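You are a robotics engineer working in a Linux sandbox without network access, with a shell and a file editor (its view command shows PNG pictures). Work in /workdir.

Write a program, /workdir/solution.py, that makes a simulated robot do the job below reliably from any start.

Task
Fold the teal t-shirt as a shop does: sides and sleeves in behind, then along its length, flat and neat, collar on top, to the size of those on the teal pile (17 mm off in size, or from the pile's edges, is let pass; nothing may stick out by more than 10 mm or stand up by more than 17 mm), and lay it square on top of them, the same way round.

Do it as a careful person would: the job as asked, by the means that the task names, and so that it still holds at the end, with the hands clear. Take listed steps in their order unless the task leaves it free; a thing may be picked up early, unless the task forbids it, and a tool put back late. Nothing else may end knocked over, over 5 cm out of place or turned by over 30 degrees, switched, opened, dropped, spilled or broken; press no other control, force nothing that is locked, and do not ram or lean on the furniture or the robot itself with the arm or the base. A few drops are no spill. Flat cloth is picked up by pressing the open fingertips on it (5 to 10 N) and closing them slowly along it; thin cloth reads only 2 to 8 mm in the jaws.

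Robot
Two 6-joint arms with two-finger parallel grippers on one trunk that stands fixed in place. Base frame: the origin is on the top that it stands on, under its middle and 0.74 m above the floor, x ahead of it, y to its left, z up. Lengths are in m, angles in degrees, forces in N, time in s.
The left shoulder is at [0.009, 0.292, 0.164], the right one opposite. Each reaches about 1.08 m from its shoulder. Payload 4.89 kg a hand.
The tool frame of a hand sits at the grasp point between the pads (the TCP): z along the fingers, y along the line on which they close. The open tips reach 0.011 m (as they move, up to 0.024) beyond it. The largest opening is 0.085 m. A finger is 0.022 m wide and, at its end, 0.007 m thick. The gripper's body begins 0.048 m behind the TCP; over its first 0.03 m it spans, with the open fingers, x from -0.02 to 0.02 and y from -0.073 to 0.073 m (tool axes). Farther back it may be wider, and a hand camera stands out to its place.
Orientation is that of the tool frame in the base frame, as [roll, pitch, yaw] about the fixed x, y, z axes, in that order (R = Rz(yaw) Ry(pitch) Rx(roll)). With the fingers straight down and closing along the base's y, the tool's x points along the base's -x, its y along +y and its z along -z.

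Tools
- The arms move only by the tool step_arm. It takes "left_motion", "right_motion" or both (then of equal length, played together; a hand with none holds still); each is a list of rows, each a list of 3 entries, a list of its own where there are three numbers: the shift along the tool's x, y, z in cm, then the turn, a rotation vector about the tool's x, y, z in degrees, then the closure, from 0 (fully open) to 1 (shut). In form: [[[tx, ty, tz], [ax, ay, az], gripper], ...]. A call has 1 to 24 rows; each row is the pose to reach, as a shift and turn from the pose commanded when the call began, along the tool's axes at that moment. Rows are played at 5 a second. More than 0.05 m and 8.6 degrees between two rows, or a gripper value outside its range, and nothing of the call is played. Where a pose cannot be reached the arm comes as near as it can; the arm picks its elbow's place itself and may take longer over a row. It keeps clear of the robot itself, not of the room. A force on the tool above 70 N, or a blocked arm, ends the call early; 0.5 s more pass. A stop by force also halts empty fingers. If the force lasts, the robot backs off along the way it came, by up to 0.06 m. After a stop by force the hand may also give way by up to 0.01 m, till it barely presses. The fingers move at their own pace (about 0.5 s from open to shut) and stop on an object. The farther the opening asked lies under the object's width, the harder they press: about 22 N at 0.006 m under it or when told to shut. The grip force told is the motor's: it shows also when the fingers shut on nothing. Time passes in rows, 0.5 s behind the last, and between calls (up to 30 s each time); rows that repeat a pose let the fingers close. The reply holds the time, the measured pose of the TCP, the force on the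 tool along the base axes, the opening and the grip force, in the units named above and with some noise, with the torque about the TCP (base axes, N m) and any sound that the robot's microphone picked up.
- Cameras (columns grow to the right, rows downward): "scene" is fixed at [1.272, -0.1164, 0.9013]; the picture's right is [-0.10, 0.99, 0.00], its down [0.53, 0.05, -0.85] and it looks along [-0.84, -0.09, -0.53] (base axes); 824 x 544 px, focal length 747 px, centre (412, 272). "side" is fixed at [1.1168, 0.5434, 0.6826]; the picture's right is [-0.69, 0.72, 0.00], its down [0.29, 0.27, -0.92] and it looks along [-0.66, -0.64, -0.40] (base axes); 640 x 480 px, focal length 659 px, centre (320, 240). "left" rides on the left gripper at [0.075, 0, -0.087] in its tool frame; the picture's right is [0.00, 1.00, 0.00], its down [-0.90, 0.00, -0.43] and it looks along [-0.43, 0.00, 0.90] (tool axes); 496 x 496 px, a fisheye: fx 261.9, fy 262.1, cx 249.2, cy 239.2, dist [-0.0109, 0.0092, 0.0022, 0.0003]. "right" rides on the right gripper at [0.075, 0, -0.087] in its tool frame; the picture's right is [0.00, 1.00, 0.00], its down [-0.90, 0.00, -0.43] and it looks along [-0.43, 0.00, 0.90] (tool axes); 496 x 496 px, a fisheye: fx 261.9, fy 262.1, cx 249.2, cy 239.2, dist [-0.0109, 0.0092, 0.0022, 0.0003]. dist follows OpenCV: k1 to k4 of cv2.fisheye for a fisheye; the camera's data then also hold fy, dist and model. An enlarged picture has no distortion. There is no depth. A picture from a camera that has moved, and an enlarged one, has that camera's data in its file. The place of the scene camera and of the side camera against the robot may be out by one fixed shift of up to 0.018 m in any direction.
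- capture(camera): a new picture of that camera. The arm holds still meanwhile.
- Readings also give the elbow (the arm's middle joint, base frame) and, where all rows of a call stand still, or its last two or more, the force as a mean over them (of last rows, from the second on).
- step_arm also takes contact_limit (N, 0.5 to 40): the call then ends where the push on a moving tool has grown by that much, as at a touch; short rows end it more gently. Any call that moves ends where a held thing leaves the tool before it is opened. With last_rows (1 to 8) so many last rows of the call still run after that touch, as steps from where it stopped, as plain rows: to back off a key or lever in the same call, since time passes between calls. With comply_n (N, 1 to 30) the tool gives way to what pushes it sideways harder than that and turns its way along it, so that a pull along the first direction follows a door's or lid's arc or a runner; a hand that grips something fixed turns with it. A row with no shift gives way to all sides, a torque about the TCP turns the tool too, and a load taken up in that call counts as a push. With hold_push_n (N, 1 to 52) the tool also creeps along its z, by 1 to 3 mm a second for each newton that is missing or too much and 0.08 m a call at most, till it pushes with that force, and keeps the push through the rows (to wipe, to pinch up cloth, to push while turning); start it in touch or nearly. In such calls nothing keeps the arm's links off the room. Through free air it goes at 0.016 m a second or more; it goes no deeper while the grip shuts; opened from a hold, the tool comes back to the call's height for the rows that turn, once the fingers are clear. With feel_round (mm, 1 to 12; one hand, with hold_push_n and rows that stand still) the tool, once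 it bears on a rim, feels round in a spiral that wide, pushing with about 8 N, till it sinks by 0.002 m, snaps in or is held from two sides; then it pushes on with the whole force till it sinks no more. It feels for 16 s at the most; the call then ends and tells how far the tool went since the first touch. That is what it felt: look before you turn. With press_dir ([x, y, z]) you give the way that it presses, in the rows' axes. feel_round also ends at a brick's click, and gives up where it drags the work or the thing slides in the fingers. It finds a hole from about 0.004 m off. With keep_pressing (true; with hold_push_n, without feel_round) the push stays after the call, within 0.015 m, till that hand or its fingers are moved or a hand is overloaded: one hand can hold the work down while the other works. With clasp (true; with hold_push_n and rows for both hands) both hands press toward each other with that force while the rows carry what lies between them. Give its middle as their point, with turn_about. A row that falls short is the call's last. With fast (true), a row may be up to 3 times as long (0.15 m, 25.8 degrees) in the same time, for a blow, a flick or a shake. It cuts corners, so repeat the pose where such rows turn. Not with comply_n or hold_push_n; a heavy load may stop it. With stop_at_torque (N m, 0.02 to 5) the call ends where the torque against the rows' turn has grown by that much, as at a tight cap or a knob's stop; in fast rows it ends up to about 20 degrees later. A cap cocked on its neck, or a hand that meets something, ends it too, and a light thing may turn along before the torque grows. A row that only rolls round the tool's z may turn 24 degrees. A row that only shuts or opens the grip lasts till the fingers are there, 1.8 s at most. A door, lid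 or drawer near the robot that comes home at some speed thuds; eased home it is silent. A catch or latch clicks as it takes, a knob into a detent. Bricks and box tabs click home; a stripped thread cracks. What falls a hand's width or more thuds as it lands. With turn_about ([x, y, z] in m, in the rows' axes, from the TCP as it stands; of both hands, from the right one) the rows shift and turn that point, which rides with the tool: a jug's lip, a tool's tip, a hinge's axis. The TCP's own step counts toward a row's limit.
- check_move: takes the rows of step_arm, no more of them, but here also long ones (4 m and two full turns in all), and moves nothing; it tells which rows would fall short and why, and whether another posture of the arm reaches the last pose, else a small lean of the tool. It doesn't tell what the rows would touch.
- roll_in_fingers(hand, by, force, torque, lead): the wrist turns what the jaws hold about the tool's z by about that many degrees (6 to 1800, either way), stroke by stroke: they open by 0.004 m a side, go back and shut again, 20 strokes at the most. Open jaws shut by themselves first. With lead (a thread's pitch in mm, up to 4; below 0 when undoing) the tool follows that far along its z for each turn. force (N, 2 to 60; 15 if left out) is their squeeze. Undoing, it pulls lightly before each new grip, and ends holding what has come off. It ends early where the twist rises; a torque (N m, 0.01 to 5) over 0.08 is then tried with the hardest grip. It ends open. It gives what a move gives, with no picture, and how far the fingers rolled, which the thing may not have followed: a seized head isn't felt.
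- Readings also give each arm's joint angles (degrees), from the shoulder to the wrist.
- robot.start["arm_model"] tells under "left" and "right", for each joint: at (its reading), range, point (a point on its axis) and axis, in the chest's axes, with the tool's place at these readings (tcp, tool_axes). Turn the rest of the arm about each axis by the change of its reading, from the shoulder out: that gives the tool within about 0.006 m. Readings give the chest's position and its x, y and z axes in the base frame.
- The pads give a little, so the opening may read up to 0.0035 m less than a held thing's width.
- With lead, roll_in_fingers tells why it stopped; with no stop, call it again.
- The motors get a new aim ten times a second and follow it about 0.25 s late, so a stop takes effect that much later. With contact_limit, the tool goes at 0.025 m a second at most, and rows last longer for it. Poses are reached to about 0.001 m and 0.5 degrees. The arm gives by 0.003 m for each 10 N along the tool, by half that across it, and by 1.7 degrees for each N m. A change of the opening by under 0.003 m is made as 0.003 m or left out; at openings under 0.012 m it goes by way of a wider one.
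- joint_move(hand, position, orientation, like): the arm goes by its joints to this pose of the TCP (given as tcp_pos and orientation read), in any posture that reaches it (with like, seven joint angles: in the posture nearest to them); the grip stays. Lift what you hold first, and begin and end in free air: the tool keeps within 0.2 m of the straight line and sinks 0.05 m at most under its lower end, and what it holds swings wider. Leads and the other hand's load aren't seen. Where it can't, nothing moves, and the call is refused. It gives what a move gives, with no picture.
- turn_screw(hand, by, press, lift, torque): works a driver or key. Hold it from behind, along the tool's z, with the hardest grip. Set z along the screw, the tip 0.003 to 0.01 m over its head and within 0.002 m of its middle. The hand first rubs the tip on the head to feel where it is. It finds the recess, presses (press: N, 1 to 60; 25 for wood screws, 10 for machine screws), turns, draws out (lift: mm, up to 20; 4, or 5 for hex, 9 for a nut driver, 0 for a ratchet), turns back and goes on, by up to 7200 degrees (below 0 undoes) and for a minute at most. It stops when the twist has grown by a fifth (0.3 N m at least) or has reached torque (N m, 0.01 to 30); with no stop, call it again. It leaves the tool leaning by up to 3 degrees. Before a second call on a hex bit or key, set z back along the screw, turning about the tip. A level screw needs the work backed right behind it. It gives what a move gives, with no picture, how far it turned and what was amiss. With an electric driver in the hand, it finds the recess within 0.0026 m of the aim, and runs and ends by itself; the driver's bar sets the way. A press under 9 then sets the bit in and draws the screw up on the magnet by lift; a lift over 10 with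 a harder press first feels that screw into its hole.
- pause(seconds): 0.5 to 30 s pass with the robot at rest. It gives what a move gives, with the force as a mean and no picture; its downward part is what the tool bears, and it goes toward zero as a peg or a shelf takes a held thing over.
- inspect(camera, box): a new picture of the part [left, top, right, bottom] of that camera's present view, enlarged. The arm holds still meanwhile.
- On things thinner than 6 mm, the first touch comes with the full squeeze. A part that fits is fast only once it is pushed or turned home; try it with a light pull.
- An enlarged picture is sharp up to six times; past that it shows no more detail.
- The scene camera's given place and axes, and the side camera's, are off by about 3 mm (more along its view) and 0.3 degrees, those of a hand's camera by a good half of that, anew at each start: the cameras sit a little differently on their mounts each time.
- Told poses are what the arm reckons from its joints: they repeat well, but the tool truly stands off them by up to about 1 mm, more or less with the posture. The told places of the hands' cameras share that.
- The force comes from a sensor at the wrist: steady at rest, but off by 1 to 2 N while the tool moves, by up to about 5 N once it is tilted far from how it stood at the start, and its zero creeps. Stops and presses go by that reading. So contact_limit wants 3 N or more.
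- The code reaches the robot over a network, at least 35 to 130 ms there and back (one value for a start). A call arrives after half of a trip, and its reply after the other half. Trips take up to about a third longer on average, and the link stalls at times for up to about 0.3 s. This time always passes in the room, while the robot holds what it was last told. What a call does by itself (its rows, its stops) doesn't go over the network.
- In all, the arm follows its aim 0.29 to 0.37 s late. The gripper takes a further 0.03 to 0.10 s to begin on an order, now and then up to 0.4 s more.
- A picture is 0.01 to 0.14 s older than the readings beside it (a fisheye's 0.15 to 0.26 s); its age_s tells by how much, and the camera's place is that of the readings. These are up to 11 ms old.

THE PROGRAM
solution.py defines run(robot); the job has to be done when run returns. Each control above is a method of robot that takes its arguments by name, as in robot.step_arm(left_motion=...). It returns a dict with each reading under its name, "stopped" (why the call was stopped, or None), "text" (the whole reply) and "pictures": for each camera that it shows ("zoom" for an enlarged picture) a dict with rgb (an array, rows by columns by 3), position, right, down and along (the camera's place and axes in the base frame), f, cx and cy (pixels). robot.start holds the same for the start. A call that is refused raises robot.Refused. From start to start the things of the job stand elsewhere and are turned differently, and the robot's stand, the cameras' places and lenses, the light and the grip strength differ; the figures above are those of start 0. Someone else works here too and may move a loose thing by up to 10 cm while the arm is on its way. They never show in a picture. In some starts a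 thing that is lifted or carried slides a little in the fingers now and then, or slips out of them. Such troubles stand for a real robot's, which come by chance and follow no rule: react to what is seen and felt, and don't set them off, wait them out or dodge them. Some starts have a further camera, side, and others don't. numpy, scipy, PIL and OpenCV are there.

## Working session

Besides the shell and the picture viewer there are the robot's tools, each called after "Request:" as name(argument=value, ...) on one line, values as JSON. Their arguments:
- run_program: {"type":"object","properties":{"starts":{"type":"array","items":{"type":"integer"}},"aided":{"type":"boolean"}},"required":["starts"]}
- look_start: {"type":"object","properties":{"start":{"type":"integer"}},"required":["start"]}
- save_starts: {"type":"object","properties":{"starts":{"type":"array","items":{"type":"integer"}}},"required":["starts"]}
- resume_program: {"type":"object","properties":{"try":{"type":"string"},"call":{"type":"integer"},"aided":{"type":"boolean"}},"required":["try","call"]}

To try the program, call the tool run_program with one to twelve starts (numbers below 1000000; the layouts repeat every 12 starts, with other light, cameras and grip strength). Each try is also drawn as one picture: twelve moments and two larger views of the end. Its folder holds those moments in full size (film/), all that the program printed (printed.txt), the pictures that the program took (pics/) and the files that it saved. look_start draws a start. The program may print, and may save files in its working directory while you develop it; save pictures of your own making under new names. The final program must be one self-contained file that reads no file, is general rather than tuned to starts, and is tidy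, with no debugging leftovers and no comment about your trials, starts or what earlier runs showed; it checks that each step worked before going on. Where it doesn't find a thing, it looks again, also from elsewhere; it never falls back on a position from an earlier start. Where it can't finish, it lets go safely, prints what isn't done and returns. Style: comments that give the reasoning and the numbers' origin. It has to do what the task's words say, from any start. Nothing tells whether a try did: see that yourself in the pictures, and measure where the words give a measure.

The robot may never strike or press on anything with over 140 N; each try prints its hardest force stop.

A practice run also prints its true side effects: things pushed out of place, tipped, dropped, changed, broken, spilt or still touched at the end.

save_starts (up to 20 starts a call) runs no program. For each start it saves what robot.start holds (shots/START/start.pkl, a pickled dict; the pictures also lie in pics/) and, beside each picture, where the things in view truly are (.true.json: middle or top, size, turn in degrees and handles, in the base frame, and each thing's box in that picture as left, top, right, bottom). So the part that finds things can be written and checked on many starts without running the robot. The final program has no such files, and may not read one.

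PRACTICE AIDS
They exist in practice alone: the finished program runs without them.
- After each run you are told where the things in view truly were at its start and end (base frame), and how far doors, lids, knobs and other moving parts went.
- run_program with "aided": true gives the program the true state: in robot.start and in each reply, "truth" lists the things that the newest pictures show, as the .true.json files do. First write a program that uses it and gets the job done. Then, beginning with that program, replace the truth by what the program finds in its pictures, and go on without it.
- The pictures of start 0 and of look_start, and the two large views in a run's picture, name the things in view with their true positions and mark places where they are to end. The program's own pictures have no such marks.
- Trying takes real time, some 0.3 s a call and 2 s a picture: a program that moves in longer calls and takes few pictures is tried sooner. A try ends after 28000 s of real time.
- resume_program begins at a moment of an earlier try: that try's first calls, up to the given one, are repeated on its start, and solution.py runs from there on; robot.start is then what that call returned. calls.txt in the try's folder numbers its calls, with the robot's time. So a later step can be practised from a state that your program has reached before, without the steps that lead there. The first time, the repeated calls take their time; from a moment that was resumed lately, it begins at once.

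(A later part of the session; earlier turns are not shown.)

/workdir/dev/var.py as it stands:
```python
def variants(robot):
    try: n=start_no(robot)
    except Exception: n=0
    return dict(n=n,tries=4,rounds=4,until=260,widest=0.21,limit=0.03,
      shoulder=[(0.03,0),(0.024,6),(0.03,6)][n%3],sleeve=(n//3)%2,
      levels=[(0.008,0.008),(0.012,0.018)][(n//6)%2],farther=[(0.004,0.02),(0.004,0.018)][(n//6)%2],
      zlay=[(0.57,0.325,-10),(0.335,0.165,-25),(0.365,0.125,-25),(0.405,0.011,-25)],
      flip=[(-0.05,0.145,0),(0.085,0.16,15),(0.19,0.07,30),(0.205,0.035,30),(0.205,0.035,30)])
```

View /workdir/tmp/a.png

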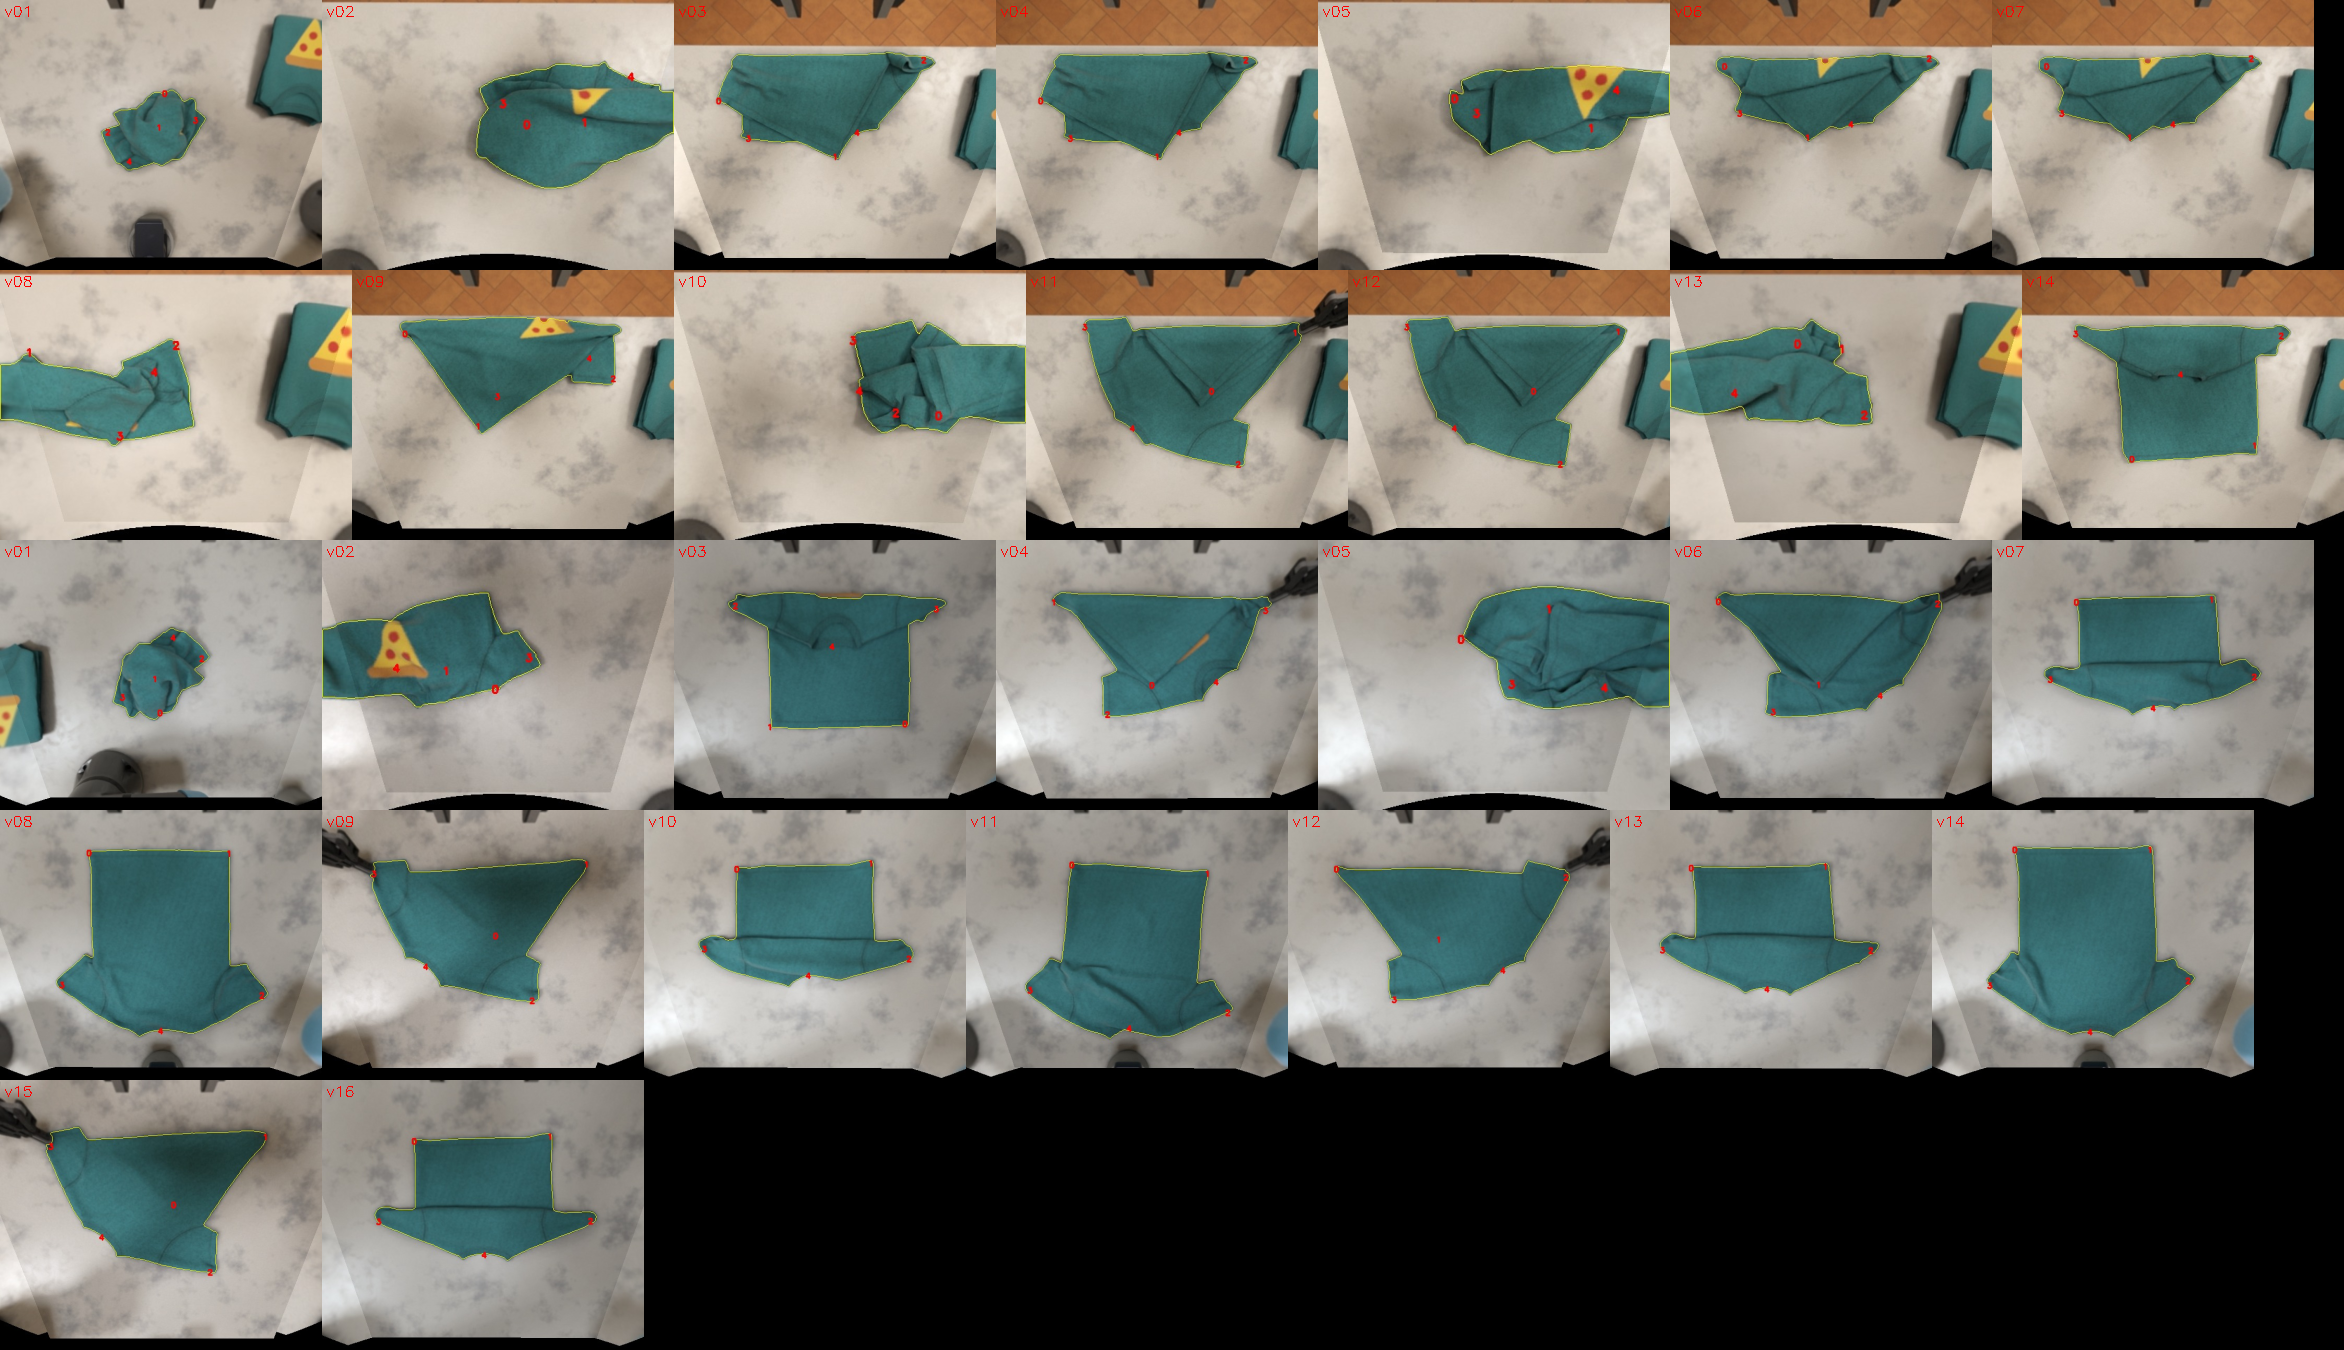

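```bash
cd /workdir && wc -l src/*.py dev/var.py dev/debug.py dev/keys.py && cat src/arm.py
```

```text
  421 src/arm.py
  680 src/job.py
  239 src/see.py
    8 dev/var.py
   56 dev/debug.py
    4 dev/keys.py
 1408 total
"""Fold the teal t-shirt as a shop does and lay it on the pile.

The shirt is shaken out by laying it down from two corners until it lies flat on its
face; its sides, then its length are folded; the packet is turned the pile's way round,
hung from both hands and laid on the pile. Every step ends with a look from a hand camera.

Places and directions on the top are complex numbers, x + iy in the base frame (m).
"""
from itertools import product

import cv2
import numpy as np
from scipy.spatial import cKDTree
from scipy.spatial.transform import Rotation

HANDS = ('left', 'right')
SIDE = {'left': 1, 'right': -1}
OTHER = {'left': 'right', 'right': 'left'}
UP = np.array([0.0, 0.0, 1.0])


class Trouble(Exception):
    """A step did not work; the hands let go and the job goes on from what is then seen."""


def norm(v):
    return np.linalg.norm(v, axis=-1)


def unit(v):
    return v / np.maximum(norm(v), 1e-9)[..., None]


def way(z):
    """The direction of a complex number, as one of length 1."""
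    return z / np.maximum(np.abs(z), 1e-9)


def degrees(z):
    return np.degrees(np.angle(z))


def heading(angle):
    return np.exp(1j * np.radians(angle))


def xy(z):
    return np.stack([np.real(z), np.imag(z)], -1)


# ---------------------------------------------------------------- the arms' geometry

TIP = 0.024          # the shut fingertips end this far beyond the TCP
WIDEST = 0.085       # the largest opening


def pose(place, z, yaw=0.0, lean=0j, opening=0.0):
    """A hand's pose: shut fingertips' x, y, z, yaw, lean in x and y, opening.

    At yaw 0 the jaws close along y and the camera is on the robot's side. The lean points
    where the fingertips point and is as long as the tilt from upright in degrees.
    """
    return np.array([place.real, place.imag, z, yaw, lean.real, lean.imag, opening])


def axes(poses):
    """The tool's axes (as columns) for each pose."""
    c, s = np.cos(np.radians(poses[..., 3])), np.sin(np.radians(poses[..., 3]))
    o = 0 * c
    upright = np.stack([np.stack(row, -1) for row in ((-c, -s, o), (-s, c, o), (o, o, o - 1))], -2)
    tilt = np.radians(np.stack([poses[..., 5], -poses[..., 4], o], -1))
    return Rotation.from_rotvec(tilt.reshape(-1, 3)).as_matrix().reshape(upright.shape) @ upright


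def drawn_back(opening):
    """How much shorter open fingers are than shut ones: 0.057 m links give the 0.013 m told."""
    return 0.057 - np.sqrt(0.057 ** 2 - (max(opening, 0.01) / 2 - 0.005) ** 2)


# The robot stops short of itself but does not say how to get round, and does not guard its
# grippers from each other. So moves are checked on a model of rods, with the link lengths of
# arm_model and radii read off the pictures: base, shoulder, upper arm, elbow, forearm, two
# wrist links, flange, gripper, fingers, camera and the box opposite the camera.
RADII = np.array([.105, .09, .08, .09, .066, .05, .047, .046, .028, .02, .025, .02])
OWN_PAIRS = np.array([(i, j) for i in range(3) for j in range(6, 12)] + [(4, 10), (4, 11)]).T
BASE = 0.06 + 0.42j                                  # the left arm's; the right one is opposite
MAST = np.array([[0.0, 0.0, 0.0], [-0.06, 0.0, 1.0]])


def rod_gap(a, b):
    """The least distance between line segments a and b."""
    def dot(p, q):
        return np.einsum('...k,...k->...', p, q)
    u, v, w = a[..., 1, :] - a[..., 0, :], b[..., 1, :] - b[..., 0, :], a[..., 0, :] - b[..., 0, :]
    uu, uv, vv, uw, vw = dot(u, u) + 1e-9, dot(u, v), dot(v, v) + 1e-9, dot(u, w), dot(v, w)
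    s = np.clip((uv * vw - vv * uw) / (uu * vv - uv * uv + 1e-12), 0, 1)
    t = np.clip((uv * s + vw) / vv, 0, 1)
    s = np.clip((uv * t - uw) / uu, 0, 1)
    return norm(w + s[..., None] * u - t[..., None] * v)


def arm_rods(hand, poses):
    """One arm's rods for each pose (elbow up), and the squared depth to which it breaks limits."""
    mirror = np.array([1, SIDE[hand], 1.0])
    x, y, z = np.moveaxis(axes(poses), -1, 0) * mirror
    tip = poses[:, :3] * mirror
    base = np.array([BASE.real, BASE.imag, 0.164]) + 0 * tip
    flange = tip - 0.266 * z
    radius = norm((flange - base)[:, :2])
    swing = (np.arctan2((flange - base)[:, 1], (flange - base)[:, 0])
             + np.arcsin(np.minimum(1, 0.1335 / radius)))
    out = np.stack([np.cos(swing), np.sin(swing), 0 * swing], -1)
    across = np.cross(UP, out)
    link = np.cross(z, across)
    wrist = flange - 0.1 * unit(link)
    ahead, above = ((wrist - base) * out).sum(-1), (wrist - base)[:, 2]
    reach = np.hypot(ahead, above)
    bend = np.arccos(np.clip((reach ** 2 - 0.425 ** 2 - 0.392 ** 2) / (2 * 0.425 * 0.392), -1, 1))
    rise = np.arctan2(ahead, above) - np.arctan2(0.392 * np.sin(bend), 0.425 + 0.392 * np.cos(bend))
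    elbow = base + 0.425 * (out * np.sin(rise)[:, None] + UP * np.cos(rise)[:, None])
    body, jaw = (0.04 + 0.1 * poses[:, 6:]) * y, poses[:, 6:] / 2 * y
    rods = mirror * np.stack([np.stack(ends, 1) for ends in (
        (base - 0.16 * UP, base + 0.01 * UP),
        (base, base - 0.16 * across),
        (base - 0.138 * across, elbow - 0.138 * across),
        (elbow - 0.02 * across, elbow - 0.15 * across),
        (elbow - 0.007 * across, wrist + 0.127 * across),
        (wrist + 0.16 * across, wrist),
        (wrist - 0.01 * unit(link), flange),
        (flange - 0.02 * z, flange + 0.13 * z),
        (tip - 0.09 * z - body, tip - 0.09 * z + body),
        (tip - 0.03 * z - jaw, tip - 0.03 * z + jaw),
        (tip - 0.115 * z + 0.075 * x, tip - 0.13 * z + 0.03 * x),
        (tip - 0.14 * z - 0.05 * x, tip - 0.14 * z))], 1)
    i, j = OWN_PAIRS
    depth = np.c_[
        RADII[i] + RADII[j] + 0.006 - rod_gap(rods[:, i], rods[:, j]),
        0.15 - rod_gap(rods[:, 0], rods[:, 5]),
        RADII[2:8] + 0.02 - rod_gap(rods[:, 2:8], MAST),
        RADII[8:] + 0.048 - rod_gap(rods[:, 8:], MAST),            # its foot is wider
        -0.15 - rods[:, 2:5, :, 0].min(-1),                        # a wall may stand behind
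        rods[:, 4:, :, 0].max(-1) + RADII[4:] - 0.69,              # and one ahead
        (RADII + 0.004 - rods[..., 2].min(-1))[:, [5, 6, 7, 8, 10, 11]],      # the top
        0.18 - radius, reach - 0.79, 0.16 - reach,                 # folded up or stretched out
        0.2 * (0.4 - norm(link)),                                  # the wrist's dead point
        0.002 * (np.abs(SIDE[hand] * poses[:, 3] - np.degrees(swing)) - 155),
        0.003 * (norm(poses[:, 4:6]) - 62)]
    return rods, (np.maximum(depth, 0) ** 2).sum(1)


def overlap(left, right):
    """The squared depth to which the two arms' rods come nearer each other than 0.012 m."""
    depth = RADII[:, None] + RADII + 0.012 - rod_gap(left[:, :, None], right[:, None])
    return (np.maximum(depth, 0) ** 2).sum((1, 2))


def strain(rows):
    """How deep (m) each row of poses for both hands breaks any limit; 0 where it is clear."""
    (left, a), (right, b) = arm_rods('left', rows['left']), arm_rods('right', rows['right'])
    return np.sqrt(a + b + overlap(left, right))


def relax(rows, hands, freedom):
    """Lean the given hands, in place and smoothly over 5 rows, till the rows are clear.

    The fingertips stay where they are; `freedom` is 0 for a row that must not change.
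    Returns the worst strain that is left.
    """
    leans = [(hand, k) for hand in hands for k in (4, 5)]
    index = np.arange(len(freedom))
    spread = np.maximum(0, 1 - np.abs(index[:, None] - index) / 5)
    for _ in range(25):
        now = strain(rows)
        bad = np.flatnonzero((now > 0.001) & (freedom > 0))
        if not len(bad):
            break
        probe = {hand: np.tile(rows[hand][bad], (len(leans), 1, 1)) for hand in HANDS}
        for n, (hand, k) in enumerate(leans):
            probe[hand][n, :, k] += 0.5
        probed = strain({hand: probe[hand].reshape(-1, 7) for hand in HANDS})
        slope = (probed.reshape(len(leans), -1) - now[bad]).T / 0.5
        step = -unit(slope) * np.minimum(6, (now[bad] + 0.002) / np.maximum(norm(slope), 1e-5))[:, None]
        weight = spread[:, bad] * now[bad] / now[bad].max()
        change = weight @ step / np.maximum(weight.sum(1), 1e-9)[:, None]
        for n, (hand, k) in enumerate(leans):
            rows[hand][:, k] += change[:, n] * spread[:, bad].max(1) * freedom
    return strain(rows)[1:].max()


def grips(hand, place, inward, opening, like=0.0, rake=0.0, leeway=20.0, level=0.0):
    """Poses on the top whose jaws close within `leeway` degrees of `inward`, best first.

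    The inner finger comes down on `place`. Both fingertips have to touch, so the hand may
    only tilt about the closing line. Best is upright, along `inward`, with a yaw near `like`.
    """
    off, turn, tilt = (grid.ravel() for grid in np.meshgrid(
        np.linspace(-leeway, leeway, 5), np.arange(-360, 361, 180), np.arange(-48, 49, 6.0)))
    yaw = degrees(inward) - 90 + off + turn
    poses = np.c_[xy(place - opening / 2 * inward * heading(off)),
                  level + 0.011 * np.abs(np.sin(np.radians(tilt))),        # a finger's half width dips
                  yaw, xy(tilt * heading(yaw) + rake * inward * heading(off)), np.full(len(yaw), opening)]
    cost = (off / 20) ** 2 + (tilt / 22) ** 2 + ((yaw - like) / 90) ** 2
    clear = arm_rods(hand, poses)[1] + arm_rods(hand, poses + pose(0j, 0.07))[1] < 1e-6
    best = np.flatnonzero(clear)[np.argsort(cost[clear])][:60]
    return poses[best], cost[best]


# ---------------------------------------------------------------- moving the arms

class Arms:
    """Turns lists of poses into rows of step_arm and keeps track of where the hands are."""

    def __init__(self, robot):
        self.robot = robot
        self.reply = robot.start
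        self.pose = {hand: pose(0j, 0, opening=min(WIDEST, self.width(hand))) for hand in HANDS}
        self.aim = {}
        for hand in HANDS:
            self.take_reading(hand)

    def take_reading(self, hand):
        """Take the measured pose as the commanded one, as the robot does after a stop."""
        tcp = np.array(self.reply[hand + '_tcp_pos'], float)
        tool = Rotation.from_euler('xyz', self.reply[hand + '_orientation'], degrees=True).as_matrix()
        self.aim[hand] = (tcp, tool)
        lean = way(complex(*tool[:2, 2])) * np.degrees(np.arccos(np.clip(-tool[2, 2], -1, 1)))
        upright = Rotation.from_rotvec([-lean.imag, lean.real, 0], degrees=True).apply(tool[:, 0])
        joints = self.reply[hand + '_joint angles']
        wound = SIDE[hand] * (joints[6] - joints[0])       # tells which turn the yaw is in
        yaw = (degrees(-complex(*upright[:2])) - wound + 180) % 360 - 180 + wound
        tip = tcp + TIP * tool[:, 2]
        self.pose[hand] = pose(complex(*tip[:2]), tip[2], yaw, lean, self.pose[hand][6])

    def place(self, hand):
        return complex(*self.pose[hand][:2])

    def height(self, hand):
        return self.pose[hand][2]

    def force(self, hand):
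        return np.array(self.reply[hand + '_contact_force'], float)

    def width(self, hand):
        return self.reply[hand + '_gripper_width']

    def moved(self, hand, by=0j, up=0.0, lean=None, opening=None):
        """The hand's present pose with some changes."""
        new = self.pose[hand] + pose(by, up)
        if lean is not None:
            new[4:6] = xy(lean)
        if opening is not None:
            new[6] = opening
        return new

    def plan(self, ways, step=0.047, exact=0, pace=1):
        """Rows through the waypoints, `step` apart (one value, or one for each leg).

        The last `exact` waypoints keep their lean. Returns the rows and their worst strain.
        """
        start = self.pose
        ways = {hand: list(np.atleast_2d(points)) for hand, points in ways.items()}
        legs = max(map(len, ways.values()))
        points = {hand: [start[hand]] + ways.get(hand, []) for hand in HANDS}
        points = {hand: p + p[-1:] * (legs + 1 - len(p)) for hand, p in points.items()}
        rows, ends = {hand: [start[hand]] for hand in HANDS}, [0]
        for leg, length in enumerate(np.broadcast_to(step, legs)):
            change = {hand: points[hand][leg + 1] - points[hand][leg] for hand in HANDS}
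            count = int(np.ceil(max(0.1, *(max(norm(c[:3]) / length, norm(c[3:6]) / 8.4 / pace)
                                           for c in change.values()))))
            for hand in HANDS:       # the opening changes at once: in steps the jaws would flutter
                rows[hand] += [np.r_[(points[hand][leg] + change[hand] * k / count)[:6],
                                     points[hand][leg + 1][6]] for k in range(1, count + 1)]
            ends.append(ends[-1] + count)
        rows = {hand: np.array(rows[hand]) for hand in HANDS}
        index = np.arange(ends[-1] + 1)
        freedom = np.minimum(1, index / 1.5)
        if exact:
            freedom = np.minimum(freedom, np.clip((ends[-exact] - index) / 1.5, 0, 1))
        return rows, relax(rows, list(ways), freedom)

    def move(self, ways, step=0.047, exact=0, **options):
        """Move the hands through their waypoints; returns whether a contact_limit ended it."""
        pace = 3 if options.get('fast') else 1
        rows, worst = self.plan(ways, step, exact, pace)
        if worst > 0.002: log('STRAIN', worst, [rows[h][strain(rows).argmax()] for h in HANDS])  #D
        if worst > 0.025:
            raise Trouble('the arms have no clear way')
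        aims = {hand: [(*self.aim[hand], None)] for hand in ways}
        for i in range(1, len(rows['left'])):
            legs = {}
            for hand in ways:
                tcp, tool, _ = aims[hand][-1]
                new = axes(rows[hand][i])
                legs[hand] = (tcp, tool, rows[hand][i, :3] - TIP * new[:, 2] - tcp,
                              Rotation.from_matrix(tool.T @ new).as_rotvec())
            # Leaning can take a row past the 0.05 m and 8.6 degrees allowed: then split it.
            parts = int(np.ceil(max(0.1, *(max(norm(shift) / 0.0497, np.degrees(norm(turn)) / 8.55) / pace
                                           for _, _, shift, turn in legs.values()))))
            for hand, (tcp, tool, shift, turn) in legs.items():
                aims[hand] += [(tcp + shift * k, tool @ Rotation.from_rotvec(turn * k).as_matrix(),
                                rows[hand][i, 6]) for k in np.arange(1, parts + 1) / parts]
        for first in range(1, len(aims[next(iter(ways))]), 24):
            if self.play({hand: aims[hand][first:first + 24] for hand in ways}, options):
                return True
        for hand in ways:
            self.pose[hand] = rows[hand][-1]
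        return False

    def play(self, aims, options):
        """One call of step_arm; returns whether a contact_limit ended it."""
        motions = {}
        for hand, rows in aims.items():
            origin, frame = self.aim[hand]
            motions[hand + '_motion'] = [
                [(100 * frame.T @ (tcp - origin)).tolist(),
                 Rotation.from_matrix(frame.T @ tool).as_rotvec(degrees=True).tolist(),
                 float(1 - opening / WIDEST)] for tcp, tool, opening in rows]
        try:
            self.reply = self.robot.step_arm(**motions, **options)
        except self.robot.Refused as refusal:
            for hand in aims:
                self.take_reading(hand)
            raise Trouble(f'a move was refused: {refusal}')
        for hand, rows in aims.items():
            self.aim[hand], self.pose[hand][6] = rows[-1][:2], rows[-1][2]
        missed = max(norm(self.aim[hand][0] - self.reply[hand + '_tcp_pos']) for hand in aims)
        stopped = self.reply['stopped']
        log_step(self, aims, missed)  #D
        if stopped or missed > 0.02:
            for hand in aims:
                self.take_reading(hand)
            if not (stopped and 'contact_limit' in options):
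                raise Trouble(stopped or 'a hand fell short of its aim')
        return bool(stopped)

    def choose(self, wanted):
        """The best grips (hand: arguments of `grips`) that keep the arms apart, or None."""
        poses, costs, rods = {}, {}, {}
        for hand in HANDS:
            poses[hand], costs[hand] = (grips(hand, *wanted[hand]) if hand in wanted
                                        else (self.pose[hand][None], np.zeros(1)))
            if not len(costs[hand]):
                return None
            rods[hand] = arm_rods(hand, poses[hand])[0]
        total = costs['left'][:, None] + costs['right']
        order = np.argsort(total.ravel())
        for first in range(0, len(order), 200):
            i, j = np.unravel_index(order[first:first + 200], total.shape)
            clear = np.flatnonzero(overlap(rods['left'][i], rods['right'][j]) < 1e-6)
            if len(clear):
                return {hand: poses[hand][k[clear[0]]] for hand, k in zip(HANDS, (i, j)) if hand in wanted}
        return None

    def pinch(self, wanted, thickness=0.002, hover=0.07, least=0.0009):
        """Press the open fingertips on the cloth with 5 to 10 N and shut them along it."""
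        chosen = self.choose(wanted)
        if chosen is None:
            raise Trouble('the cloth is out of reach')
        inward = {hand: way(wanted[hand][0] - complex(*grip[:2])) for hand, grip in chosen.items()}

        def at(hand, z, opening=None):
            grip = chosen[hand].copy()
            if opening is not None:     # the hand follows the outer finger in, so the inner one does not drag the cloth
                grip += pose(inward[hand] * (grip[6] - opening) / 2, 0, opening=opening - grip[6])
            grip[2] += z - drawn_back(grip[6]) * np.cos(np.radians(norm(grip[4:6])))
            return grip
        for _ in range(3):
            self.move({hand: [self.moved(hand, up=max(0, hover - self.height(hand)), opening=grip[6]),
                              at(hand, hover), at(hand, thickness + 0.014)] for hand, grip in chosen.items()},
                      exact=2 if hover <= 0.07 else 1)
            unloaded = {hand: self.force(hand)[2] for hand in chosen}
            level = dict.fromkeys(chosen, thickness)
            for _ in range(5):
                self.move({hand: at(hand, level[hand]) for hand in chosen}, exact=1)
                load = {hand: self.force(hand)[2] - unloaded[hand] for hand in chosen}
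                # Arm and pads give about 0.001 m for each 2.2 N.
                level = {hand: level[hand] - np.clip((7.5 - load[hand]) / 2200, -0.01, 0.003) for hand in chosen}
                if all(3.5 < load[hand] < 14 for hand in chosen):
                    break
            # Slowly down to 0.012 m; from there the gripper would open again between steps.
            self.move({hand: [at(hand, level[hand], opening) for opening in (*np.linspace(grip[6], 0.013, 4), 0)]
                       for hand, grip in chosen.items()}, exact=5)
            log('pinched', [(h, round(self.width(h), 4), self.force(h)[2] - unloaded[h]) for h in chosen])  #D
            chosen = {hand: grip + pose(0.004 * inward[hand], 0, opening=0.008) 
                      for hand, grip in chosen.items() if self.width(hand) < least}
            if not chosen:
                return
            hover = thickness + 0.03
        raise Trouble('the fingers did not get hold of the cloth')

    def press(self, spots, force):
        """Set the fingertips down at their poses or below, till each hand bears `force`."""
        spots = {hand: spot + pose(0j, -drawn_back(spot[6])) for hand, spot in spots.items()}
        self.move({hand: [self.moved(hand, up=max(0, 0.12 - self.height(hand)), opening=spot[6]),
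                          spot + pose(0j, 0.07), spot] for hand, spot in spots.items()}, exact=2)
        unloaded = {hand: self.force(hand)[2] for hand in spots}
        for _ in range(14):
            loads = {hand: self.force(hand)[2] - unloaded[hand] for hand in spots}
            deeper = {hand: self.moved(hand, up=-0.004 if load < 0.8 else -0.002)
                      for hand, load in loads.items() if load < force}
            if not deeper:
                return
            self.move(deeper, exact=1)
        raise Trouble('the fingers found nothing to press on')

    def holds(self, hand):
        """Whether the jaws are shut on cloth: empty they read 0, on a double layer 0.0015 m or more."""
        return self.pose[hand][6] == 0 and self.width(hand) > 0.0009

    def let_go(self, towards, slide=0.03):
        """Open a little and slide off the cloth (hand: direction), which smooths the pinch out."""
        self.move({hand: [self.moved(hand, by * toward, up, opening=self.width(hand) + 0.018)
                          for by, up in ((0, 0), (slide, 0), (slide + 0.01, 0.06))]
                   for hand, toward in towards.items()}, step=[0.02, 0.02, 0.035])

    def picture(self, hand, box=None):
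        reply = self.robot.capture(camera=hand) if box is None else self.robot.inspect(camera=hand, box=box)
        self.seen = reply.get('truth')  #D
        return next(iter(reply['pictures'].values()))
```

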